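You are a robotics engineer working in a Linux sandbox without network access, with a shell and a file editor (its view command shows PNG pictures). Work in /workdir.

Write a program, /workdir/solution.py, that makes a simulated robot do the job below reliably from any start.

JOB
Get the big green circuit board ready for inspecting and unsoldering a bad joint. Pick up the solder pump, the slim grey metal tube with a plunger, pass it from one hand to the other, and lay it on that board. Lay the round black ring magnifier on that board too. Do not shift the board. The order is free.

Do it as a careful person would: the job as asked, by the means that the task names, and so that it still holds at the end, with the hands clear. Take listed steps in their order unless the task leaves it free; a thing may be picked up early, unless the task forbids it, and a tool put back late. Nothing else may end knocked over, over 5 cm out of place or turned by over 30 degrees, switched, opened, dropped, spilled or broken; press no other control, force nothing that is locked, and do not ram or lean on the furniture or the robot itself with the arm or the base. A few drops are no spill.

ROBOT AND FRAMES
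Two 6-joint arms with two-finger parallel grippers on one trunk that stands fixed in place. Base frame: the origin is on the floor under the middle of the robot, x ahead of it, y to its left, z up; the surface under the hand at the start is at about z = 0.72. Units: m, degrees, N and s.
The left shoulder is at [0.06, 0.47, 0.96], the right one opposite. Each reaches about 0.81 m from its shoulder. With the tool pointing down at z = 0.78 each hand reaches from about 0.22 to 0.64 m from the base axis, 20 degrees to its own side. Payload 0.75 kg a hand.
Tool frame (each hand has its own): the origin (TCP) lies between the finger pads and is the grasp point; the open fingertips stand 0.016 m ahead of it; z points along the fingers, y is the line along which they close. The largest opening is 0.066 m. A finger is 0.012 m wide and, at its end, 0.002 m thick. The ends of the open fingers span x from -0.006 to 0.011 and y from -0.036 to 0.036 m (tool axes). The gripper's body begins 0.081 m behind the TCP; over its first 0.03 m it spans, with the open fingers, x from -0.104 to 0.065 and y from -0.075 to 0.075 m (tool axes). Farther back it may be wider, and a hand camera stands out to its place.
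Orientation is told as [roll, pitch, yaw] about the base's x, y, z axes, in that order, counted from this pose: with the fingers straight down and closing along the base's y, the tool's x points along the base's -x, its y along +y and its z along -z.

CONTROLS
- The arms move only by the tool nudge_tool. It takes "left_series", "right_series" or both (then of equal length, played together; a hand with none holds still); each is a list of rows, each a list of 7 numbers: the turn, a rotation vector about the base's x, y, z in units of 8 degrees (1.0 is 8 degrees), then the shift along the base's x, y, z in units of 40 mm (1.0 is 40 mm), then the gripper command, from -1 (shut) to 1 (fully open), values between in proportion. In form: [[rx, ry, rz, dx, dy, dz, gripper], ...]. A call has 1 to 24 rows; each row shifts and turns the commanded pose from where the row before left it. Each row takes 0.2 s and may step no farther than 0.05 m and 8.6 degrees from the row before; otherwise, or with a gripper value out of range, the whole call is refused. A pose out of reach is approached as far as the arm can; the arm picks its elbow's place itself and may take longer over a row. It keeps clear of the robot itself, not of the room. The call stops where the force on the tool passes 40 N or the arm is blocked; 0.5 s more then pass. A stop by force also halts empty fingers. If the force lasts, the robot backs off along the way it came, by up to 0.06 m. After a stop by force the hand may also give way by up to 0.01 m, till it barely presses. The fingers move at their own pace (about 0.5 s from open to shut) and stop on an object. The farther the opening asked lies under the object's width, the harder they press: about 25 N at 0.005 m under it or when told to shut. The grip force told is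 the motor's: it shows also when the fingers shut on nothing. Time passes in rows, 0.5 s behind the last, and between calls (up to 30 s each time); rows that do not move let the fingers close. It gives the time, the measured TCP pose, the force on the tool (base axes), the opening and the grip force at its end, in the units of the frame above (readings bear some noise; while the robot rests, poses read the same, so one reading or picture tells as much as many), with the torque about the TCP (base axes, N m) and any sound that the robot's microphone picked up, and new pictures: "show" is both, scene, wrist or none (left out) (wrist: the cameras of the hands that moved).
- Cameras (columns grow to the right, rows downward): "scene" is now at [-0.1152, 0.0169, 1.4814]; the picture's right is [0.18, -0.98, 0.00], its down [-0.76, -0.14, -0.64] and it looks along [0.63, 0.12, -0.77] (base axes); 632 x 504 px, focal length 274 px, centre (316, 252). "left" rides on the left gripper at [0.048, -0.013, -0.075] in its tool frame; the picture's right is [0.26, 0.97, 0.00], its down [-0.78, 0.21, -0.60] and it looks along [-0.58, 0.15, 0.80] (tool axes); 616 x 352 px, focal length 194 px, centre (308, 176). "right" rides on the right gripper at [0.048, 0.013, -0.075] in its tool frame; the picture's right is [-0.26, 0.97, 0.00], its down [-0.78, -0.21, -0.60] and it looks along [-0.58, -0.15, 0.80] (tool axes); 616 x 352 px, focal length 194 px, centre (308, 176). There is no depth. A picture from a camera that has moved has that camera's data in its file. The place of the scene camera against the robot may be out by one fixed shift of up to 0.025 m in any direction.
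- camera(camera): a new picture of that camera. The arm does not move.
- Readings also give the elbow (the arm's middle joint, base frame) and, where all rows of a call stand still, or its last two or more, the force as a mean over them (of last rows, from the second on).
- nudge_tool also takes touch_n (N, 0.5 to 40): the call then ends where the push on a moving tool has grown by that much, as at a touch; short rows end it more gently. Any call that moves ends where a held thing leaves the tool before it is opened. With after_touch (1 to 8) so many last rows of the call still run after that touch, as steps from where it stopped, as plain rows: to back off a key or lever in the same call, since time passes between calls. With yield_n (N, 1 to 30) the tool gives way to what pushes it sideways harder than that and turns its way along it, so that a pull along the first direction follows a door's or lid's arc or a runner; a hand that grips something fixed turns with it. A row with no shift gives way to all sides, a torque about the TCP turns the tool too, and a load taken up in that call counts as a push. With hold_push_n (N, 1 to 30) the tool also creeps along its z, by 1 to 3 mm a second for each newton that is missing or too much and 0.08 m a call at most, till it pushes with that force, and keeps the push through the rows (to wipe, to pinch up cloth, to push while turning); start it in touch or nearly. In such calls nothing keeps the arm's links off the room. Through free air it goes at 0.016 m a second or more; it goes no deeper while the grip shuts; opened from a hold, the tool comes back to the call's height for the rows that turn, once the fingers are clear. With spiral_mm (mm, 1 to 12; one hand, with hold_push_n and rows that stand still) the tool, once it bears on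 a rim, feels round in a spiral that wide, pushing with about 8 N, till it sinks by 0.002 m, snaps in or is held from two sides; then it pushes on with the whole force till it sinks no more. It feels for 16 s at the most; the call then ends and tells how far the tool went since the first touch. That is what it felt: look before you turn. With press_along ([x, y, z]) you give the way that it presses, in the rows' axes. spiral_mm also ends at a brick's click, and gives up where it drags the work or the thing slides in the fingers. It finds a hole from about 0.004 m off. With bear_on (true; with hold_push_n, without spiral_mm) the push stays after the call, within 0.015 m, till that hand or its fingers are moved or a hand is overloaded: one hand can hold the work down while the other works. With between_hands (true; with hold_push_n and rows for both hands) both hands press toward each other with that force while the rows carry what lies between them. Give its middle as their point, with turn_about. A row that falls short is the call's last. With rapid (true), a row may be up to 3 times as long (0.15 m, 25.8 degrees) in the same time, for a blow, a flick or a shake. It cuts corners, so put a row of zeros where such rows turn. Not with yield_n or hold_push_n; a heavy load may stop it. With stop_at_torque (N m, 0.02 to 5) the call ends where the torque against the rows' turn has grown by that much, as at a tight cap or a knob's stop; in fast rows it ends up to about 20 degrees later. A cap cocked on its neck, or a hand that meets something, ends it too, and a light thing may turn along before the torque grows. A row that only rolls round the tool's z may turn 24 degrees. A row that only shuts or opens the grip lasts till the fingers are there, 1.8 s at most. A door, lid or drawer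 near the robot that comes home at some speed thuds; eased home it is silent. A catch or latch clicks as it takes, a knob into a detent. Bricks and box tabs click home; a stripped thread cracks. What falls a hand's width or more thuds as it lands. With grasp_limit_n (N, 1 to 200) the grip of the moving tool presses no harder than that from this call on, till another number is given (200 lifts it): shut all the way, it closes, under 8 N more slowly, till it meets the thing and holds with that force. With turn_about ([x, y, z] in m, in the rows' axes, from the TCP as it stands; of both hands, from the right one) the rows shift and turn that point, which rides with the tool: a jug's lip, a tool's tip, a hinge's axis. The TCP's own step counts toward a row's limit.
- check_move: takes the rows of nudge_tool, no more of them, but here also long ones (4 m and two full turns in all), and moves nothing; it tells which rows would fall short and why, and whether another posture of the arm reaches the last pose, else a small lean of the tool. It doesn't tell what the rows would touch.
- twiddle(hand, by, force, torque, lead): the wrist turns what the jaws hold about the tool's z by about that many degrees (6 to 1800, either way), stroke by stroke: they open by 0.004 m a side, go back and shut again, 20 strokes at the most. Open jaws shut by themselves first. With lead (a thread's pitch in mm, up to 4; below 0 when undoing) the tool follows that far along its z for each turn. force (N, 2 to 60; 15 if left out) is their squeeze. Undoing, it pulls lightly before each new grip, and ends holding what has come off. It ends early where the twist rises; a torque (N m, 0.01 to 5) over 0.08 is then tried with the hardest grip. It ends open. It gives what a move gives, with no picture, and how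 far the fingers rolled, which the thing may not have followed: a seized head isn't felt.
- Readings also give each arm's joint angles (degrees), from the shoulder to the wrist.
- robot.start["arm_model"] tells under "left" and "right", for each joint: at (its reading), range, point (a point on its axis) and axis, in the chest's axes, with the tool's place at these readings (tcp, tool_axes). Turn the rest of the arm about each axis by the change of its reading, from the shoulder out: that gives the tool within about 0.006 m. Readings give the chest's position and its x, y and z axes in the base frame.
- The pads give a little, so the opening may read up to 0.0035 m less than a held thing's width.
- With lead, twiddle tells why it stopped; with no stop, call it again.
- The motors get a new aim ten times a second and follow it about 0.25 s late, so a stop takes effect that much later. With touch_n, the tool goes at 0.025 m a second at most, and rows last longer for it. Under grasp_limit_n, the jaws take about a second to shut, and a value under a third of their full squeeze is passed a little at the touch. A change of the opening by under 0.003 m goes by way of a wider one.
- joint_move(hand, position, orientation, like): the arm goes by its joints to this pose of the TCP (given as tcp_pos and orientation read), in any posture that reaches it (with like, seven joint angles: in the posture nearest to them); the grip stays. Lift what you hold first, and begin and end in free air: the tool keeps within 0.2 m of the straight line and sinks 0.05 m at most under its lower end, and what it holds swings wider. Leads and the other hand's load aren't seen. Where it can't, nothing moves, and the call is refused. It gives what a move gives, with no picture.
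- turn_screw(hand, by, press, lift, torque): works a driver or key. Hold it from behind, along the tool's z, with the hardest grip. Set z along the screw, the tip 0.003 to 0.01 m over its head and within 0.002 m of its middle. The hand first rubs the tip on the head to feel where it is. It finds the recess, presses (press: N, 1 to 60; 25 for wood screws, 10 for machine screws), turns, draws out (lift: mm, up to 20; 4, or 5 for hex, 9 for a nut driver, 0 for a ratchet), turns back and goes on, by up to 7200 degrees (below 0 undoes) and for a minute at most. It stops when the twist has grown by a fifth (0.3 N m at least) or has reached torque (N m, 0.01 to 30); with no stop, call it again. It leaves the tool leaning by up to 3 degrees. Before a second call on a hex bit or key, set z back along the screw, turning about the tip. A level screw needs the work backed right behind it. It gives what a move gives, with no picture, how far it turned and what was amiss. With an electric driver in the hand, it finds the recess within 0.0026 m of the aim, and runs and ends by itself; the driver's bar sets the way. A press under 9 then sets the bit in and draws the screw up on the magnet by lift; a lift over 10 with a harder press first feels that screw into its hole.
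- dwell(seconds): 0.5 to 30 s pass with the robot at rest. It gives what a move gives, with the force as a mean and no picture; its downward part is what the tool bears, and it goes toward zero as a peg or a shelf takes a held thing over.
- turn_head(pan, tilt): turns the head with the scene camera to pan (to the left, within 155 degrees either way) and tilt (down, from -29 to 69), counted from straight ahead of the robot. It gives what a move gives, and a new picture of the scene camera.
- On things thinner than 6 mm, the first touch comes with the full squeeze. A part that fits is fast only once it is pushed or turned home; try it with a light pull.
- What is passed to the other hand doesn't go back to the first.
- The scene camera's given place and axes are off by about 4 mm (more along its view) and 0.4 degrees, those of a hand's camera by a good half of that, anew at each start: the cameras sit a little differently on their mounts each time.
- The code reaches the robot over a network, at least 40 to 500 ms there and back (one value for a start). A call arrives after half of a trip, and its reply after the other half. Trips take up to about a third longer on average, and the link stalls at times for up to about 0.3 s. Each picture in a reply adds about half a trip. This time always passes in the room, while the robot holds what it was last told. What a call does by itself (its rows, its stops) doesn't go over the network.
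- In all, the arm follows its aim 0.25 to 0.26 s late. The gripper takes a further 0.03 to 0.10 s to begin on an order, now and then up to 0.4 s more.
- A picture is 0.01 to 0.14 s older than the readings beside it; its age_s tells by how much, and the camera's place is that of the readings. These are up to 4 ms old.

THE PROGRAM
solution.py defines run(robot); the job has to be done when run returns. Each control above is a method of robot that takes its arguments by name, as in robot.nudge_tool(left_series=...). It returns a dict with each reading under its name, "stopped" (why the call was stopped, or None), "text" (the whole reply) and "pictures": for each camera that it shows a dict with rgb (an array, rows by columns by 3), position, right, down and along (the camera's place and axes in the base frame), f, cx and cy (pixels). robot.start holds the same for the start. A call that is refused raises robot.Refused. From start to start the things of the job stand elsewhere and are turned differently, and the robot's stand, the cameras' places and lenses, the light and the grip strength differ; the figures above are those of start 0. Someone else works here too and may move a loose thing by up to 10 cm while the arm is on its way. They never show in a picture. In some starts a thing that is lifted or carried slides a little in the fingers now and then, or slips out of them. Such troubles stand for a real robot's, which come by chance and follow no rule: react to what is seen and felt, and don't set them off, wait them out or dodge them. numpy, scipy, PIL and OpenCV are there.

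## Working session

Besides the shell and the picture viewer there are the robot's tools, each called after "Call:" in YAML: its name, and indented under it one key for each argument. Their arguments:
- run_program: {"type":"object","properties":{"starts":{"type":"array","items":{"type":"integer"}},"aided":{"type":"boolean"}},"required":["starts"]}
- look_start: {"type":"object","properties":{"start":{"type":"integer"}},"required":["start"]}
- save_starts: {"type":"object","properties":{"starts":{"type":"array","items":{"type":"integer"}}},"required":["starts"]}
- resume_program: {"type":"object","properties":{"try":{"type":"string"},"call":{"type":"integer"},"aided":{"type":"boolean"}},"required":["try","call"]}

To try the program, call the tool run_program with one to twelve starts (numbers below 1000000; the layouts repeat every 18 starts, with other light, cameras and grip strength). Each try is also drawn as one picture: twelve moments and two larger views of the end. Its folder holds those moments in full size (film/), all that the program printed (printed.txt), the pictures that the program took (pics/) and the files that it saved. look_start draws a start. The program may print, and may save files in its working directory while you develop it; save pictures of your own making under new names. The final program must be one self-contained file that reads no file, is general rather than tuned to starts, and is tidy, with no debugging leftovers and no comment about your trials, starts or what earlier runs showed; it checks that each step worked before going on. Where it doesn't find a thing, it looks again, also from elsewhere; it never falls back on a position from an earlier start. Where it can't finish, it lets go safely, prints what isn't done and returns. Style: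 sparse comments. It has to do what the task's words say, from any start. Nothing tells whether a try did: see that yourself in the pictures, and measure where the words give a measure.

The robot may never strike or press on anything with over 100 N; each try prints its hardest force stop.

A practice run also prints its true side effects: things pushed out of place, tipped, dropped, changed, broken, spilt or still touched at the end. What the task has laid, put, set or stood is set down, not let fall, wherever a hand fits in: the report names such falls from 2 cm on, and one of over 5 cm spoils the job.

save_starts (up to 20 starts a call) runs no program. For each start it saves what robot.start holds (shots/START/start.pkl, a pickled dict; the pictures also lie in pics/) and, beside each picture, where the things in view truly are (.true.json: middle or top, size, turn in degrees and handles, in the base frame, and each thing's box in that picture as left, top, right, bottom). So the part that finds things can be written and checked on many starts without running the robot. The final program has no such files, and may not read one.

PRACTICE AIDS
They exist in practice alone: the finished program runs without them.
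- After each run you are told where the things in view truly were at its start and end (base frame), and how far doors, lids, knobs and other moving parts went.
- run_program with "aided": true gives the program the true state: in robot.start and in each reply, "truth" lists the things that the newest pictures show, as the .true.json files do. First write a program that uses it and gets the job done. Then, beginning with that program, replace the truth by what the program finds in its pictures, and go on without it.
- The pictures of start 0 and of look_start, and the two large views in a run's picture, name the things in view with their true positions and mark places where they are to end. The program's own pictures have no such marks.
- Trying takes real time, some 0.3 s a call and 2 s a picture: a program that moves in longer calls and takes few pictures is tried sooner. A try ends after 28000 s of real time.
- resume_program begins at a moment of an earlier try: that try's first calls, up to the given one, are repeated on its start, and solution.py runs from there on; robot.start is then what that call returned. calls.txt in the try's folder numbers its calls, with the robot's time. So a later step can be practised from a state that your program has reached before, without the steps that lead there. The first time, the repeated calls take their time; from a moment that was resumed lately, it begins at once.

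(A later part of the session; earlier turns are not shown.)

```bash
cd /workdir/dev; cat p_motion.py p_view.py
```

```text
"""Lays the solder pump, passed from hand to hand, and the ring magnifier on the green circuit board.

Things are found by fitting their outlines to the pictures. All places are reckoned against the board:
whenever a hand's camera sees it, the error of that arm's readings is estimated anew.
"""
from contextlib import suppress
from itertools import product
from typing import NamedTuple

import cv2
import numpy as np
from scipy.spatial.transform import Rotation as Rot

TABLE = 0.72
UP = np.array([0.0, 0.0, 1.0])
TOOL_DOWN = np.diag([-1.0, 1.0, -1.0])
OPEN = 0.066
RELEASE = 0.01
TIP = 0.016
GAP = 0.003
STANDOFFS = (0.085, 0.04, 0.014)
PAD = np.array([0.002, 0.0, 0.0])
SIDES = {"left": 1, "right": -1}


class Trouble(Exception):
    """A step did not work out."""


class Unplanned(Trouble):
    """No way was found to do a step."""


class Pose(NamedTuple):
    pos: np.ndarray
    rot: np.ndarray = np.eye(3)

    def __matmul__(self, other):
        return Pose(self.carry(other.pos), self.rot @ other.rot)

    def inverse(self):
        return Pose(-self.pos @ self.rot, self.rot.T)

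    def carry(self, points):
        return self.pos + np.asarray(points) @ self.rot.T

    def local(self, points):
        return (points - self.pos) @ self.rot

    def moved(self, by):
        return Pose(self.pos + by, self.rot)

    def backed(self, distance):
        return self.moved(-distance * self.rot[:, 2])

    def raised(self, height):
        return self.moved(max(height - self.pos[2], 0) * UP)


def unit(v):
    return v / np.linalg.norm(v, axis=-1, keepdims=True)


def turn(axes, degrees):
    return Rot.from_euler(axes, degrees, degrees=True).as_matrix()


def spin(start, goal):
    return Rot.from_matrix(goal @ start.T).as_rotvec()


def circle(degrees):
    angles = np.radians(degrees)
    return np.stack([np.cos(angles), np.sin(angles), 0 * angles], -1)


def azimuth(v):
    return np.degrees(np.arctan2(v[1], v[0]))


def tool(yaw, pitch=0.0, roll=0.0):
    """Fingers down, pitched to point along yaw, then rolled about that heading."""
    return turn("ZXY", [yaw, roll, -pitch]) @ TOOL_DOWN


def lattice(low, high, gap=0.008):
    axes = [np.linspace(a, b, int(np.ceil((b - a) / gap)) + 1) for a, b in zip(low, high)]
    return np.stack(np.meshgrid(*axes, indexing="ij"), -1).reshape(-1, len(axes))


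def finger(opening, side):
    """Points on one finger, in the tool frame."""
    points = []
    for back in np.arange(0, 0.097, 0.008):
        half = 0.006 + 0.37 * min(back, 0.066) if back < 0.08 else 0.021
        thick = min(0.002 + 0.42 * back, 0.029)
        section = lattice([-half, 0.08 * back], [half, thick], 0.012)
        points.append(np.c_[section[:, 0], side * (section[:, 1] + opening / 2), np.full(len(section), TIP - back)])
    return np.vstack(points) + PAD


def hand(opening):
    housing = [lattice(low, high, 0.016) for low, high in (
        ([-0.024, -0.075, -0.11], [0.024, 0.075, -0.081]),
        ([0.02, -0.026, -0.088], [0.065, 0.026, -0.066]),
        ([-0.104, -0.024, -0.135], [-0.03, 0.024, -0.095]),
        ([-0.03, -0.03, -0.22], [0.03, 0.03, -0.11]))]
    return np.vstack([finger(opening, 1), finger(opening, -1), *housing])


class Arm:
    UPPER, OFFSET, FORE, HAND = 0.3058, 11.22, 0.3, 0.2
    LOW = np.array([-170, -95, 30, -150, 12, -166])
    HIGH = np.array([170, 64, 170, 150, 120, 166])
    PLAY = np.array([0.25, 2.3, 0.45, 0.25, 0.2, 0.3])

    def __init__(self, side, start):
        self.side = side
        self.shoulder = np.add(start["arm_model"][side]["point"][1], start["chest position"])
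        self.read(start)
        self.lead = np.zeros(6)
        self.opening = OPEN
        self.thing = self.hold = None
        self.bias, self.skew = np.zeros(3), np.eye(3)
        self.spread = np.diag([0.015, 0.015, 0.005, 0.04, 0.04, 0.04])
        self.gauged = self.reading

    def read(self, reply):
        self.reading = Pose(np.array(reply[self.side + "_tcp_pos"]),
                            turn("xyz", reply[self.side + "_orientation"]) @ TOOL_DOWN)
        self.width = reply[self.side + "_gripper_width"]

    @property
    def place(self):
        """Where the tool is, as far as the error of its readings is known."""
        return Pose(self.reading.pos + self.bias, self.skew @ self.reading.rot)

    def told(self, place):
        """What the readings show when the tool is at that place."""
        return Pose(place.pos - self.bias, self.skew.T @ place.rot)

    def doubt(self, point):
        """The ways in which the hand may misplace a point; they grow as it leaves the posture last gauged."""
        change = min(1, np.linalg.norm(self.reading.pos - self.gauged.pos) / 0.3
                     + np.linalg.norm(spin(self.gauged.rot, self.reading.rot)))
        drift = np.repeat([0.0012 + 0.004 * change, 0.008 + 0.042 * change], 3)
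        return levered(np.vstack([self.spread, np.diag(drift)]), point - self.place.pos)

    def gauge(self, seen, true, doubt):
        """Corrects the readings by a landmark that was seen in one pose and lies in another."""
        place = true @ seen.inverse() @ self.place
        self.bias, self.skew = place.pos - self.reading.pos, place.rot @ self.reading.rot.T
        self.spread, self.gauged = levered(doubt, place.pos - true.pos), self.reading

    def take(self, thing, pose):
        """Notes what the fingers have shut on; they have drawn it to their middle."""
        hold = self.place.inverse() @ pose
        gripped = hold.carry(hold.local(PAD) * thing.AXIS)
        self.thing, self.hold = thing, hold.moved(-gripped * [0, 1, 0])

    def bulk(self):
        """Points on the hand and on what it holds, in the tool frame."""
        if self.thing:
            return np.vstack([hand(self.thing.WIDTH + RELEASE), self.hold.carry(self.thing.BULK)])
        return hand(self.opening)

    def room(self, ground):
        """How far the held thing may still be lowered; the fingers keep farther from the ground than it does."""
        parts = ((self.hold.carry(self.thing.BULK), GAP), (hand(self.thing.WIDTH + RELEASE), 2 * GAP))
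        return min(ground.local(self.place.carry(points))[:, 2].min() - gap for points, gap in parts)

    def joints(self, pose):
        d = pose.backed(self.HAND).pos - self.shoulder
        cos = (d @ d - self.UPPER**2 - self.FORE**2) / (2 * self.UPPER * self.FORE)
        bend = np.arccos(np.clip(cos, -1, 1))
        lean = np.arctan2(np.hypot(d[0], d[1]), d[2]) - np.arctan2(
            self.FORE * np.sin(bend), self.UPPER + self.FORE * np.cos(bend))
        swing = np.arctan2(d[1], d[0])
        cz, sz, cy, sy = np.cos(swing), np.sin(swing), np.cos(lean + bend), np.sin(lean + bend)
        m = np.array([[cz * cy, sz * cy, -sy], [-sz, cz, 0], [cz * sy, sz * sy, cy]]) @ pose.rot
        q = [swing, lean, bend, np.arctan2(m[1, 2], m[0, 2]), np.arccos(np.clip(m[2, 2], -1, 1)),
             np.arctan2(m[2, 1], -m[2, 0])]
        return np.degrees(q) + [0, -self.OFFSET, self.OFFSET, 0, 0, 0]

    def slack(self, pose):
        """Degrees left to the nearest joint limit; below zero the pose is out of reach."""
        q = self.joints(pose)
        return min((q - self.LOW).min(), (self.HIGH - q).min())

    def strain(self, *places):
        """A cost that grows towards the limits of the arm."""
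        slack = min(self.slack(self.told(place)) for place in places)
        return np.inf if slack < 2 else 2 * max(0, 1 - slack / 16)**2

    def pose(self, q):
        upper = turn("ZY", [q[0], q[1] + self.OFFSET])
        fore = turn("ZY", [q[0], q[1] + q[2]])
        rot = fore @ turn("ZYZ", q[3:])
        return Pose(self.shoulder + (self.UPPER * upper + self.FORE * fore + self.HAND * rot)[:, 2], rot)

    def between(self, start, goal, shares):
        """Straight where the arm can follow; wide turns go the way that the joints allow."""
        shift, swing = goal.pos - start.pos, spin(start.rot, goal.rot)
        q0, q1 = self.joints(start), self.joints(goal)
        if np.abs(q1 - q0)[3:].max() < 50 and np.linalg.norm(swing) < 0.8 or np.linalg.norm(swing) < 0.15:
            return [Pose(start.pos + t * shift, Rot.from_rotvec(t * swing).as_matrix() @ start.rot) for t in shares]
        swung = [self.pose(q0 + t * (q1 - q0)) for t in shares]
        straight = [Pose(start.pos + t * shift, pose.rot) for t, pose in zip(shares, swung)]
        return straight if min(map(self.slack, straight)) > -5 else swung

    def path(self, start, goal, step):
        """Poses from start to goal, easing in and out."""
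        count = 1
        while count < 120:
            t = np.arange(1, count + 1) / count
            poses = self.between(start, goal, t if count < 4 else t - 0.1 * np.sin(2 * np.pi * t))
            worst = max(max(np.linalg.norm(b.pos - a.pos) / step, np.linalg.norm(spin(a.rot, b.rot)) / 0.125)
                        for a, b in zip([start] + poses, poses))
            if worst <= 1:
                return poses
            count = max(count + 1, int(count * worst))
        raise Trouble("no smooth way leads there")

    def rows(self, places, step):
        """Turns and shifts through these places. Where a joint turns back, its play is taken up first."""
        def aim(pose):
            q = self.joints(pose)
            return self.pose(q + self.lead) @ self.pose(q).inverse() @ pose

        poses = [self.reading]
        for place in places:
            poses += self.path(poses[-1], self.told(place), step)
        aims = [aim(self.reading)]
        for a, b in zip(poses, poses[1:]):
            change, before = self.joints(b) - self.joints(a), self.lead
            self.lead = np.where(np.abs(change) > 0.03, np.sign(change) * self.PLAY / 2, before)
            aims += [aim(a), aim(b)] if self.lead[1] != before[1] else [aim(b)]
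        return [np.r_[np.degrees(spin(a.rot, b.rot)) / 8, (b.pos - a.pos) / 0.04] for a, b in zip(aims, aims[1:])]


class Body:
    """Moves the arms and keeps their readings up to date."""

    def __init__(self, robot):
        self.robot = robot
        self.arms = [Arm(side, robot.start) for side in SIDES]

    def play(self, series, show=False):
        """Runs the rows of each arm and gives the last pictures; raises where the arms were stopped."""
        length = max(map(len, series.values())) + show
        for first in range(0, length, 24):
            call = {"show": "wrist"} if show and first + 24 >= length else {}
            for arm, rows in series.items():
                part = np.pad(rows, ((0, length - len(rows)), (0, 0)))[first:first + 24]
                call[arm.side + "_series"] = [row + [float(2 * arm.opening / OPEN - 1)] for row in part.tolist()]
            try:
                reply = self.robot.nudge_tool(**call)
            except self.robot.Refused as refusal:
                raise Trouble(refusal)
            for arm in self.arms:
                arm.read(reply)
            short = [key for key in reply if "out of reach" in key]
            if reply["stopped"] or short:
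                for arm in series:
                    arm.lead = np.zeros(6)
                raise Trouble(reply["stopped"] or short[0])
        return reply.get("pictures")

    def move(self, arm, *places, step=0.012, show=False):
        return self.play({arm: arm.rows(places, step)}, show)

    def jaws(self, arm, opening, show=False):
        arm.opening = min(opening, OPEN)
        return self.play({arm: np.zeros((2, 6))}, show)


class View:
    """A picture with its camera, and a mask of what the own fingers and other covers (tool frame) leave free."""

    def __init__(self, picture, arm=None, *covers):
        axes = Rot.from_matrix(np.array([picture[key] for key in ("right", "down", "along")]).T).as_matrix()
        self.arm = arm
        self.camera = Pose(np.array(picture["position"], float), axes)
        if arm:
            self.camera = arm.place @ arm.reading.inverse() @ self.camera
        self.focal = picture["f"]
        self.centre = np.array([picture["cx"], picture["cy"]]) - 0.5
        rgb = cv2.GaussianBlur(picture["rgb"].astype(np.float32), (0, 0), 0.7)
        red, green, blue = np.moveaxis(rgb, -1, 0)
        free = np.ones(red.shape, np.float32)
        if arm:
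            for cover in (finger(arm.width, 1), finger(arm.width, -1), *covers):
                points = arm.place.carry(cover)
                points = points[self.camera.local(points)[:, 2] > 0.005]
                cv2.fillConvexPoly(free, cv2.convexHull(self.project(points).astype(np.int32)), 0)
            free = cv2.erode(free, np.ones((7, 7)))
        self.image = np.dstack([(red + green + blue) / 3, green - red, green - blue, free])

    def project(self, points):
        local = self.camera.local(points)
        return local[..., :2] / np.maximum(local[..., 2:], 1e-3) * self.focal + self.centre

    def sample(self, pixels):
        """Brightness, green less red, green less blue and visibility at these pixels."""
        flat = np.clip(pixels, -9, 9999).astype(np.float32).reshape(-1, 2)
        padded = np.pad(flat, ((0, 1024 - len(flat) % 1024), (0, 0))).reshape(-1, 1024, 2)
        values = cv2.remap(self.image, padded, None, cv2.INTER_LINEAR)
        return values.reshape(-1, 4)[:len(flat)].reshape(*pixels.shape[:-1], 4)

    def colours(self, points, pos, rot):
        return self.sample(self.project(pos[:, None] + points @ rot.transpose(0, 2, 1)))

    def outline(self, shape, pos, rot):
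        """Pixels on the outline of a shape in many poses, their outward normals and weights."""
        points, tangents, weights = shape.contour(np.einsum("ni,nij->nj", self.camera.pos - pos, rot))
        points = pos[:, None] + points @ rot.transpose(0, 2, 1)
        pixels = self.project(points)
        along = self.project(points + 1e-4 * tangents @ rot.transpose(0, 2, 1)) - pixels
        along /= np.linalg.norm(along, axis=-1, keepdims=True) + 1e-12
        return pixels, along[..., ::-1] * [-1, 1], weights

    def edge(self, shape, pixels, normals, gap):
        inner, outer = self.sample(pixels - gap * normals), self.sample(pixels + gap * normals)
        return shape.contrast(inner, outer), np.minimum(inner[..., 3], outer[..., 3]) > 0.99

    def likeness(self, shape, pos, rot):
        light, green, yellow, seen = np.moveaxis(self.colours(shape.FACE, pos, rot), -1, 0)
        share = ((shape.tinted(light, green, yellow) * seen).sum(-1) + 0.5) / (seen.sum(-1) + 0.5)
        return np.minimum(share / shape.PLAIN, 1)

    def score(self, shape, pos, rot, gap=1.5):
        """How well each pose agrees with the picture, from 0 to 1, and what share of it is in view."""
        pixels, normals, weights = self.outline(shape, pos, rot)
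        contrast, seen = self.edge(shape, pixels, normals, gap)
        agree = contrast**2 / (contrast**2 + 1)
        total = weights.sum(-1)
        visible = (weights * seen).sum(-1)
        value = ((weights * seen * agree).sum(-1) + 0.04 * total) / (visible + 0.12 * total)
        return value * self.likeness(shape, pos, rot), visible / total

    def extent(self, shape, pose):
        """The weight of the outline that is in view."""
        pixels, _, weights = self.outline(shape, pose.pos[None], pose.rot[None])
        return (weights * self.sample(pixels)[..., 3]).sum()

    def unrest(self, loop, pos, rot):
        """The share of a loop of points that looks patterned rather than plain, in each pose."""
        here = self.colours(loop, pos, rot)
        beside = np.roll(here, 1, 1)
        step = np.abs(here - beside)[..., :3].sum(-1) / (0.15 * (here + beside)[..., 0] + 4)
        seen = np.minimum(here[..., 3], beside[..., 3]) > 0.99
        return ((seen * step**2 / (step**2 + 1)).sum(-1) + 1) / (seen.sum(-1) + 2)

    def scan(self, shape, places, plain, count):
        """The best poses for a shape that lies at one of these places, well apart from each other."""
        places = places[self.sample(self.project(places))[:, 3] > 0.5]
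        if not len(places):
            return []
        distance = np.median(np.linalg.norm(places - self.camera.pos, axis=1))
        gap = np.clip(0.7 * shape.SPACING * self.focal / distance, 1.2, 5)
        rated = [np.zeros((0, 5))]
        for yaw in shape.YAWS:
            rot = np.tile(turn("z", yaw), (len(places), 1, 1))
            fair = np.flatnonzero(self.likeness(shape, places, rot) > 0.75)
            for first in range(0, len(fair), 2000):
                part = fair[first:first + 2000]
                score, seen = self.score(shape, places[part], rot[part], gap)
                score += 0.15 * seen - 0.7 * self.unrest(plain, places[part], rot[part]) - (seen < 0.35)
                rated.append(np.c_[score, places[part], np.full(len(part), yaw)])
        rated, best = np.vstack(rated), []
        while len(best) < count and len(rated):
            top = rated[rated[:, 0].argmax()]
            best.append(Pose(top[1:4], turn("z", top[4])))
            rated = rated[np.linalg.norm(rated[:, 1:4] - top[1:4], axis=1) > 0.04]
        return best


class Fit:
    """The pose of a shape in a view, sought around a guess.

    Each row of doubt is one way in which a pose may be off: a shift and a turn, one sigma long.
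    """
    EDGE_BIAS = 0.6

    def __init__(self, view, shape, guess, doubt):
        self.view, self.shape, self.guess = view, shape, guess
        _, sizes, axes = np.linalg.svd(doubt, full_matrices=False)
        self.prior = (sizes[:, None] * axes)[sizes > 1e-6]
        z = self.search(np.zeros(len(self.prior)), 1, 5)
        z = self.search(z, 0.6, 2)
        for reach in (4, 3, 2, 2):
            z, variance = self.refine(z, reach)
        pos, rot = self.poses(z[None])
        self.pose = Pose(pos[0], rot[0])
        self.doubt = np.linalg.cholesky(variance).T @ self.prior
        self.surprise = np.linalg.norm(z)  # dbg
        (self.score,), (self.seen,) = view.score(shape, pos, rot)
        self.unrest = view.unrest(shape.CORE if pos[0, 2] > 0.78 and shape is not Board else shape.HALO, pos, rot)[0]  # dbg

    def poses(self, z):
        change = z @ self.prior
        return self.guess.pos + change[:, :3], Rot.from_rotvec(change[:, 3:]).as_matrix() @ self.guess.rot

    def search(self, middle, width, blur):
        """Differential evolution round a middle, from blurred to sharp edges."""
        random = np.random.default_rng(0)
        size = len(middle)

        def rate(z, gap):
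            return self.view.score(self.shape, *self.poses(z), gap)[0] - 0.006 * (z**2).sum(1)

        z = middle + width * random.standard_normal((2000, size)) * random.uniform(0.5, 1.5, (2000, 1))
        value = rate(z, blur)
        for gap, spread in zip(np.geomspace(blur, 1.5, 12), width * np.geomspace(0.5, 0.05, 12)):
            best = z[np.argsort(-value)[:40]]
            parent, a, b = (best[random.integers(40, size=300)] for _ in range(3))
            jitter = spread * random.random((300, 1)) * random.standard_normal((300, size))
            z = np.vstack([best, parent + 0.6 * random.random((300, 1)) * (a - b) + jitter])
            value = rate(z, gap)
        z = np.vstack([middle, z[value.argmax()]])
        return z[rate(z, 1.5).argmax()]

    def refine(self, z, reach):
        """Pulls the outline to the nearest edges by robust least squares; all may lie a little outside or inside."""
        size = len(z)
        pixels, normals, weights = self.view.outline(self.shape, *self.poses(z + 0.01 * np.eye(size + 1, size, -1)))
        slopes = ((pixels[1:] - pixels[0]) * normals[0]).sum(-1).T / 0.01
        slopes = np.c_[slopes, np.full(len(slopes), self.EDGE_BIAS)]
        steps = np.arange(-reach - 1, reach + 1.1, 0.25)
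        contrast, seen = self.view.edge(self.shape, pixels[0] + steps[:, None, None] * normals[0], normals[0], 1)
        rows = np.arange(contrast.shape[1])
        peak = (contrast * np.exp(-0.5 * (steps[:, None] / reach)**2)).argmax(0)
        for _ in range(4):
            near = np.clip(peak + np.array([[0], [-1], [1]]), 0, len(steps) - 1)
            peak = near[contrast[near, rows].argmax(0), rows]
        height, offset = contrast[peak, rows], steps[peak]
        trust = weights[0] * seen.all(0) * (np.abs(offset) <= reach) * height**2 / (height**2 + 1)
        change = np.zeros(size + 1)
        for _ in range(6):
            weight = trust / (1 + ((offset - slopes @ change) / (0.35 * reach))**2)**2
            variance = np.linalg.inv(slopes.T @ (slopes * weight[:, None]) + np.eye(size + 1))
            change = variance @ (slopes.T @ (weight * offset) - np.r_[z, 0])
        return z + change[:size], variance[:size, :size]


def saturation(sample):
    return np.abs(sample[..., 1:3]).sum(-1) / (sample[..., 0] + 15)


def ways(shifts, degrees, axes=np.eye(3)):
    """Rows of doubt: shifts along and turns about the axes."""
    rows = np.diag(np.r_[shifts, np.radians(degrees)]) @ np.kron(np.eye(2), axes.T)
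    return rows[rows.any(axis=1)]


def levered(doubt, lever):
    """The same doubt for a shape that lies at lever from the centre of the turns."""
    return np.c_[doubt[:, :3] + np.cross(doubt[:, 3:], lever), doubt[:, 3:]]


def strokes(chains, gap=0.007):
    """Evenly spread points and tangents along chains of corners (mm) that keep the shape on their left."""
    points, tangents = [], []
    for chain in chains:
        corners = np.pad(chain, ((0, 0), (0, 1))) / 1000
        for a, b in zip(corners, corners[1:]):
            count = max(1, round(np.linalg.norm(b - a) / gap))
            points += [a + (b - a) * (k + 0.5) / count for k in range(count)]
            tangents += [unit(b - a)] * count
    return np.array(points), np.array(tangents)


def patch(radius, *middle):
    """The corners, clockwise, of a round patch or of a track with round ends along these middle points."""
    middle = np.array(middle, float)
    steps = np.diff(middle, axis=0) if len(middle) > 1 else np.array([[1.0, 0]])
    headings = np.unwrap([azimuth(step) for step in steps], period=360)
    corners = []
    for points, angles in ((middle, headings), (middle[::-1], headings[::-1] + 180)):
        corners += [point + radius * circle((a + b) / 2 + 90)[:2] / np.cos(np.radians(a - b) / 2)
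                    for point, a, b in zip(points[:-1], np.r_[angles[0], angles], angles)]
        corners += list(points[-1] + radius * circle(angles[-1] + np.array([90, 45, 0, -45]))[:, :2])
    return np.array(corners + corners[:1])
```

```bash
cd /workdir/dev; cat p_things.py p_plan.py
```

```text
class Board:
    """Origin in the middle of the top face, x along the long side, away from the cut corner."""
    NAME = "circuit board"
    HEIGHT, SLOPE = 0.081, (1.0, 2.5)
    YAWS, SPACING = np.arange(0, 360, 6), 0.015
    RIM = strokes([[(166.9, 86.3), (-31.5, 87.5), (-32.4, 71.9), (-41.5, 66), (-51.2, 71.8), (-54.8, 88.6),
                    (-152.9, 88.4), (-173.4, 71.9), (-168.6, -81.9), (26.4, -90.8), (29.9, -80.9), (38.6, -76.9),
                    (49.4, -79.2), (58.6, -89.6), (175.6, -89.5), (166.9, 86.3)]])
    # The hole, the broad solder tracks and the big joints.
    MARKS = strokes([
        patch(8.3, (-43.8, 51.5)),
        patch(3.4, (-141.5, 43), (-126, 52), (-89, 51.5), (-69, 26.5)),
        patch(3.3, (-142.5, 26), (-127, 39), (-99, 39), (-95, 25.5)),
        patch(4, (-25, 49.5), (-23, 31)), patch(4.5, (-31, 17), (-39, 8), (-44, -6)),
        patch(3.8, (-3, 1), (-1, -13), (45, -13), (58, -7)), patch(3.5, (62, -46), (61, -75)),
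        *(patch(4, joint) for joint in ((-140, 76.5), (-123, 77), (-83.5, 78), (-62, 78), (-157.5, 26.5), (-66, 14),
                                        (-64, 65.5), (-21, 72), (-53, -26), (-59, -34), (16, -23)))])
    POINTS, TANGENTS = map(np.vstack, zip(RIM, MARKS))
    FINENESS = np.repeat([1, 2], [len(RIM[0]), len(MARKS[0])])
    FACE, PLAIN = lattice([-0.15, -0.065, 0], [0.15, 0.065, 0], 0.05), 0.55
    HALO = circle(np.arange(0, 360, 30)) * [0.24, 0.14, 0]
    BORNE = np.array([[-0.135, -0.035, 0], [-0.135, 0.01, 0], [-0.13, 0.045, 0], [-0.09, -0.025, 0], [-0.085, 0.04, 0],
                      [-0.04, 0, 0], [0, 0.035, 0]])

    @classmethod
    def contour(cls, eye):
        """What lies far off or is seen at a flat angle counts for less."""
        sharpness = 0.3 * eye[:, 2:] / ((eye[:, None] - cls.POINTS)**2).sum(-1)
        return cls.POINTS, cls.TANGENTS, np.clip(sharpness, 0.01, 1)**cls.FINENESS

    @staticmethod
    def contrast(inner, outer):
        change = inner - outer
        return np.maximum(change[..., 1] + 0.6 * change[..., 2], 0) / (0.06 * (inner + outer)[..., 0] + 6)

    @staticmethod
    def tinted(light, green, yellow):
        return (green > -0.02 * light) & (yellow > 0.1 * light)


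class Pump:
    """Origin on the axis of the barrel, x towards the plunger. The button stands at x = 0.039."""
    NAME = "solder pump"
    HEIGHT, WIDTH, OPENING, GRIPS = 0.01, 0.02, 0.036, (0.015, 0.024)
    DEPTH, FLOOR, SURE = 0.0085, -0.0015, 0.42
    AXIS, MIDDLE, SPOT = np.array([1, 0, 0]), np.array([0.012, 0, 0]), np.array([-0.048, 0.027, 0])
    YAWS, SPACING = np.arange(0, 360, 15), 0.007
    ENDS = (Pose(np.zeros(3)), Pose(np.array([0.028, 0, 0]), turn("z", 180)))
    # Points on the flanks: x, radius, flare, weight. Points on the rims: x, radius, way out, angle, weight.
    FLANKS = np.array([
        [(a + (b - a) * t) / 1000, (r + (s - r) * t) / 1000, (s - r) / (b - a), weight]
        for a, b, r, s, count, weight in ((-53.5, -42, 2.2, 3.5, 3, 0.8), (-41.5, -29, 5.3, 10, 3, 1),
                                          (-29, 53.5, 10, 10, 10, 1), (56, 85, 2.5, 2.5, 4, 0.5),
                                          (85.5, 93, 6.5, 6.5, 2, 0.7))
        for t in (np.arange(count) + 0.5) / count])
    RIMS = np.array([
        [x / 1000, radius / 1000, way, np.radians(side * angle), weight]
        for x, radius, way, angles, weight in ((-53.5, 2.2, -1, (25,), 1), (53.5, 10, 1, (30, 55), 1),
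                                               (85.5, 6.5, -1, (50,), 0.7), (93, 6.5, 1, (15, 50), 0.7))
        for angle in angles for side in (1, -1)])
    WEIGHTS = np.r_[FLANKS[:, 3], FLANKS[:, 3], RIMS[:, 4]]
    KNOB = np.r_[FLANKS[:, 0], FLANKS[:, 0], RIMS[:, 0]] > 0.085
    BULK = np.vstack([np.roll(r * circle(np.arange(0, 360, 15)), 1, 1) + [x, 0, 0] for x, r in (
        (-0.0535, 0.003), (-0.04, 0.006), *((x, 0.01) for x in np.linspace(-0.029, 0.0535, 6)), (0.07, 0.003),
        (0.093, 0.0065))] + [0.0033 * circle(np.arange(0, 360, 90)) + [0.039, 0, 0.014]])
    FACE, PLAIN = lattice([-0.036, 0, 0], [0.045, 0, 0], 0.012), 0.85
    HALO = circle(np.arange(0, 360, 12)) * [0.085, 0.035, 0] + [0.012, 0, -0.01]
    CORE = np.vstack([lattice([-0.026, y, 0], [0.05, y, 0])[::way] for y, way in ((-0.0055, 1), (0, -1), (0.0055, 1))])

    @classmethod
    def contour(cls, eye):
        axis, eye = np.array([1.0, 0, 0]), eye[:, None]
        away = np.linalg.norm(eye[..., 1:], axis=-1, keepdims=True) + 1e-9
        facing = eye * [0, 1, 1] / away
        beside = np.cross(axis, facing)
        x, radius, flare, _ = cls.FLANKS.T[..., None]
        cos = np.clip((radius + flare * (eye[..., :1] - x)) / away, -0.95, 0.95)
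        points, tangents = [], []
        for side in (1, -1):
            out = cos * facing + side * np.sqrt(1 - cos**2) * beside
            points.append(x * axis + radius * out)
            tangents.append(side * (axis + flare * out))
        x, radius, way, angle, _ = cls.RIMS.T[..., None]
        toward = np.sign(way * (x - eye[..., :1])) * facing
        points.append(x * axis + radius * (np.cos(angle) * toward + np.sin(angle) * beside))
        tangents.append(way * (np.sin(angle) * toward - np.cos(angle) * beside))
        points, hidden = np.hstack(points), False
        for end in (-0.029, 0.0535):
            share = (end - points[..., :1]) / (eye - points)[..., :1]
            across = np.linalg.norm((points + share * (eye - points))[..., 1:], axis=-1)
            hidden |= (across < 0.0102) & (np.abs(share[..., 0] - 0.5) < 0.499)
        on_barrel = np.abs(points[..., 0] - 0.012) < 0.042
        return points, np.hstack(tangents), cls.WEIGHTS * (on_barrel | ~hidden)

    @classmethod
    def contrast(cls, inner, outer):
        """The metal is greyer than what is behind it, or lighter; the knob is darker."""
        lighter = (inner - outer)[..., 0] / ((inner + outer)[..., 0] + 60)
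        greyer = saturation(outer) - saturation(inner)
        hue = np.abs(inner[..., 1:3] / (inner[..., :1] + 15) - outer[..., 1:3] / (outer[..., :1] + 15)).sum(-1)
        metal = 7 * np.maximum(lighter, -0.6 * lighter) + 4 * hue + 8 * np.minimum(greyer, 0)
        return np.maximum(np.where(cls.KNOB, -12 * lighter, metal), 0)

    @staticmethod
    def tinted(light, green, yellow):
        return (light > 45) & (green > -0.09 * light) & (green < 0.33 * light) & (np.abs(yellow) < 0.38 * light)

    @staticmethod
    def heading(view, pose):
        return azimuth(pose.rot[:, 0])

    @staticmethod
    def grips():
        """Ways to take it, as cost, point and tool turn. They leave the nozzle's end to the other hand."""
        for flip, along, pitch, roll in product((0, 180), (0.021, 0.016), range(-30, 31, 6), range(-24, 25, 6)):
            cost = flip / 400 + 80 * (0.021 - along) + (pitch / 26)**2 + (roll / 17)**2
            yield cost, np.array([along, 0, 0]), tool(flip, pitch, roll)

    @staticmethod
    def pitch(hold):
        """The pitch of the tool at which it lies level."""
        return np.degrees(np.arctan(-hold.rot[2, 0] / hold.rot[0, 0]))


class Ring:
    """Origin in the middle of the ring, z up, x between the two lugs."""
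    NAME = "ring magnifier"
    HEIGHT, WIDTH, OPENING, GRIPS = 0.008, 0.051, OPEN, (0.042, 0.061)
    DEPTH, FLOOR, SURE = 0.005, 0.0015, 0.52
    AXIS, MIDDLE, SPOT = np.zeros(3), np.zeros(3), np.array([-0.127, -0.012, 0])
    YAWS, SPACING = [0], 0.004
    ENDS = (Pose(np.zeros(3)),)
    LUGS = np.array([-58, 58])
    RIM = circle(np.arange(0, 360, 15))
    BULK = np.vstack([0.0255 * RIM - 0.008 * UP, 0.024 * RIM + 0.008 * UP])
    FACE, PLAIN = 0.02 * RIM[::3] + 0.008 * UP, 0.85
    HALO, CORE = 0.045 * RIM - 0.008 * UP, 0.0208 * RIM + 0.008 * UP

    @classmethod
    def contour(cls, eye):
        onward = np.cross(UP, cls.RIM)
        points = np.vstack([cls.BULK, 0.0176 * cls.RIM + 0.008 * UP])
        near = eye @ cls.RIM.T > 0.025
        weights = np.hstack([near, np.where(near, 0.4, 1), np.full(near.shape, 0.7)])
        return points, np.vstack([onward, onward, -onward]), weights

    @staticmethod
    def contrast(inner, outer):
        change = np.abs(inner - outer)
        return (change[..., 0] + 2 * change[..., 1] + 0.5 * change[..., 2]) / (0.07 * (inner + outer)[..., 0] + 5)

    @staticmethod
    def tinted(light, green, yellow):
        return (np.abs(green) < 0.12 * light + 4) & (np.abs(yellow) < 0.25 * light + 5) & (light < 200)

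    @classmethod
    def heading(cls, view, pose):
        """The direction in which a pair of dark grey lugs stands out most from the ground."""
        angles = np.arange(0, 360, 3)
        spokes = circle(angles[:, None, None] + cls.LUGS[:, None] + [0, -14, 14])
        colour = view.sample(view.project(pose.pos + 0.0288 * spokes - 0.001 * UP))
        lug, beside = colour[:, :, :1], colour[:, :, 1:]
        unlike = 1 + (saturation(lug) / 0.3)**2 + (lug[..., 0] / 90)**4
        return angles[np.sqrt((cls.contrast(lug, beside) / unlike).min(-1) * colour[..., 3].min(-1)).sum(-1).argmax()]

    @classmethod
    def grips(cls):
        for yaw, pitch in product(range(0, 360, 8), range(6, 25, 3)):
            from_lug = np.abs((yaw - cls.LUGS) % 180 - 90).min()
            yield ((pitch - 18) / 14)**2 + max(0, 1 - from_lug / 34)**2 * 5, np.zeros(3), tool(yaw, pitch)

    @staticmethod
    def pitch(hold):
        return np.degrees(np.arctan(hold.rot[0, 2] / hold.rot[2, 2]))


class Bench:
    """The table, the board, the tub on which it lies and what has been laid on it."""
    TOP = np.array([0.175, 0.09])

    def __init__(self, board, laid):
        self.board, self.laid = board, laid
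        middle = board.carry([-0.002, 0.069, 0])
        self.tub = Pose(np.r_[middle[:2], TABLE + 0.035], turn("z", azimuth(board.rot[:, 0]) + 16))
        self.boxes = [(board @ Pose(-0.019 * UP), [*self.TOP, 0.021]), (self.tub, [0.089, 0.089, 0.035])]

    def clearance(self, points, fixtures=True):
        boxes = self.boxes * fixtures
        for thing, pose in self.laid.items():
            low, high = thing.BULK.min(0), thing.BULK.max(0)
            boxes.append((pose @ Pose((low + high) / 2), (high - low) / 2))
        over = [np.abs(pose.local(points)) - half for pose, half in boxes]
        return min((np.linalg.norm(np.maximum(o, 0), axis=-1).min() for o in over), default=1)

    def on_board(self, point, margin=0.0):
        local = self.board.local(point)
        return (np.abs(local[:2]) < self.TOP - margin).all() and local[2] > -0.03

    def ground(self, point):
        """The frame of the surface under a point."""
        return self.board if self.on_board(point) else Pose(TABLE * UP)

    def lying(self, thing, point, yaw):
        """The pose of a thing that rests on the surface under this point."""
        ground = self.ground(point)
        turned = turn("z", yaw - azimuth(ground.rot[:, 0]))
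        return ground @ Pose(np.r_[ground.local(point)[:2], thing.HEIGHT], turned)

    def places(self, thing, middle, extent):
        """Where a thing could lie within that extent round a point: on the table, and on the board."""
        flat = lattice(middle[:2] - extent, middle[:2] + extent, thing.SPACING)
        low = np.c_[flat, np.full(len(flat), TABLE + thing.HEIGHT)]
        high = self.board.local(np.c_[flat, np.full(len(flat), self.board.pos[2])]) * [1, 1, 0]
        high = self.board.carry(high[(np.abs(high[:, :2]) < self.TOP - 0.005).all(1)] + thing.HEIGHT * UP)
        return low[np.abs(self.tub.local(low)[:, :2]).max(1) > 0.089], high


def cheapest(options, surcharge, what):
    """The option (cost, ...) whose cost and surcharge are least together."""
    best, least = None, np.inf
    for cost, *option in sorted(options, key=lambda option: option[0]):
        if cost >= least:
            break
        total = cost + surcharge(*option)
        if total < least:
            best, least = option, total
    if best is None:
        raise Unplanned("found no way to " + what)
    note('   plan', what, 'cost %.2f' % least)  # dbg
    return best


def crowding(clearance, wanted=0.025):
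    return np.inf if clearance < 0.003 else 6 * max(0, 1 - clearance / wanted)**2


def plan_look(bench, arm, point):
    """A place from which the hand's camera sees the ground round a point."""
    radial, points = azimuth(point - arm.shoulder), arm.bulk()
    options = [((pitch / 25)**2 + (aside / 40)**2 + 20 * away,
                Pose(point, tool(radial + aside, pitch)) @ Pose(np.array([0.03, 0, -away])))
               for pitch, aside, away in product(range(-8, 49, 8), (0, -30, 30), (0.14, 0.17, 0.2, 0.24))]

    def surcharge(place):
        return arm.strain(place) + crowding(bench.clearance(place.carry(points)), 0.04)

    return cheapest(options, surcharge, "look there")[0]


def plan_grip(bench, arm, thing, pose):
    """The place of the tool, relative to a lying thing, at which to shut the fingers."""
    on_board = bench.on_board(pose.pos)
    tips = np.vstack([finger(thing.OPENING if on_board else thing.WIDTH, side) for side in (1, -1)])
    floor = (0.004 if on_board else thing.FLOOR) - thing.HEIGHT
    options = []
    for cost, point, rot in thing.grips():
        grip = Pose(point - rot @ PAD, rot).backed(TIP - thing.DEPTH)
        shallow = max(0, (floor - grip.carry(tips)[:, 2].min()) / -rot[2, 2])
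        options.append((cost + 3 * (shallow / 0.004)**2, grip.backed(shallow)))
    points = hand(thing.OPENING)
    points = points[points[:, 2] < -0.02] if on_board else points

    def surcharge(grip):
        way = [(pose @ grip).backed(away) for away in (0, 0.025, 0.05, STANDOFFS[0])]
        strain = arm.strain(way[0], way[-1])
        if strain == np.inf:
            return strain
        return strain + crowding(min(bench.clearance(place.carry(points)) for place in way))

    return cheapest(options, surcharge, "grip the " + thing.NAME)[0]


def plan_way_out(bench, arm):
    """The level shift after which the held thing can rise past the board and the tub."""
    points = arm.place.carry(arm.bulk())

    def room(shift, heights):
        return min(bench.clearance(points + shift + height * UP) for height in heights)

    now = room(0, [0.008])
    options = [(length * 20, length * way) for length in np.arange(0.015, 0.13, 0.015)
               for way in circle(np.arange(0, 360, 20))]

    def surcharge(shift):
        if room(shift / 2, [0.008]) < 0.8 * min(now, 0.02):
            return np.inf
        return arm.strain(arm.place.moved(shift)) + crowding(room(shift, np.arange(0.01, 0.11, 0.015)))

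    return cheapest([(0, np.zeros(3))] + options, surcharge, "lift it clear")[0]


def plan_meeting(bench, giver, taker):
    """Where the giver holds the pump, low over the board, and the taker's place relative to the pump."""
    side, hold = SIDES[taker.side], giver.hold
    flip = 180 * (hold.rot[0, 0] > 0)
    pitch, given, taking = Pump.pitch(hold), giver.bulk(), hand(0.05)
    along = np.clip(hold.local(PAD)[0] - 0.042, -0.025, -0.019)
    options = []
    for yaw, roll, apart, (across, height) in product(range(-40, 41, 10), range(30, 71, 5), (105, 115),
                                                      product((0, 0.02), (0.058, 0.07, 0.085))):
        rot = turn("ZX", [yaw, side * roll]) @ tool(flip, pitch)
        give = Pose(bench.board.carry([-0.056, side * across, height]) - rot @ hold.carry(Pump.MIDDLE), rot)
        rot = tool(yaw, 12, side * (roll - apart))
        take = Pose((give @ hold).carry([along, 0, 0]) - rot @ PAD, rot).backed(TIP - Pump.DEPTH)
        options.append((((yaw + 15 * side) / 40)**2 + (115 - apart) / 30 + 40 * height + 25 * across, give, take))

    def surcharge(give, take):
        strain = giver.strain(give, give.backed(0.08)) + taker.strain(take, take.backed(0.07), take.backed(0.12))
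        if strain == np.inf:
            return strain
        return strain + crowding(bench.clearance(np.vstack([give.carry(given), take.carry(taking)])), 0.03)

    give, take = cheapest(options, surcharge, "bring the hands together")
    return give, (give @ hold).inverse() @ take


def plan_rest(bench, arm, ground, spots):
    """The place of the tool at which the held thing comes to rest on one of the spots, given as (cost, point)."""
    thing, points = arm.thing, arm.bulk()
    middle = arm.hold.carry(thing.MIDDLE)
    leans = []
    for tilt, roll in product(range(-12, 13, 3), range(-30, 31, 6)):
        rot = tool(0, thing.pitch(arm.hold) + tilt, roll)
        height = -((points - middle) @ rot[2]).min()
        leans.append((((height - thing.HEIGHT) / 0.003)**2 + (tilt / 8)**2 + (roll / 20)**2, rot, height))
    leans = sorted(leans, key=lambda lean: lean[0])[:30]
    turns = {aside: turn("z", aside) for aside in range(-180, 180, 10)}
    options = []
    for far, spot in spots:
        radial = turn("z", azimuth(ground.rot.T @ (ground.carry(spot) - arm.shoulder)))
        options += [(far + cost + (aside / 35)**2, spot + height * UP, radial @ turned @ rot)
                    for (cost, rot, height), (aside, turned) in product(leans, turns.items())]

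    def placed(point, rot):
        return ground @ Pose(point - rot @ middle, rot)

    def surcharge(point, rot):
        place = placed(point, rot)
        strain = arm.strain(place, place.moved(0.06 * UP))
        if strain == np.inf:
            return strain
        return strain + crowding(bench.clearance(place.carry(points), ground is not bench.board))

    return placed(*cheapest(options, surcharge, "lay the " + thing.NAME))
```

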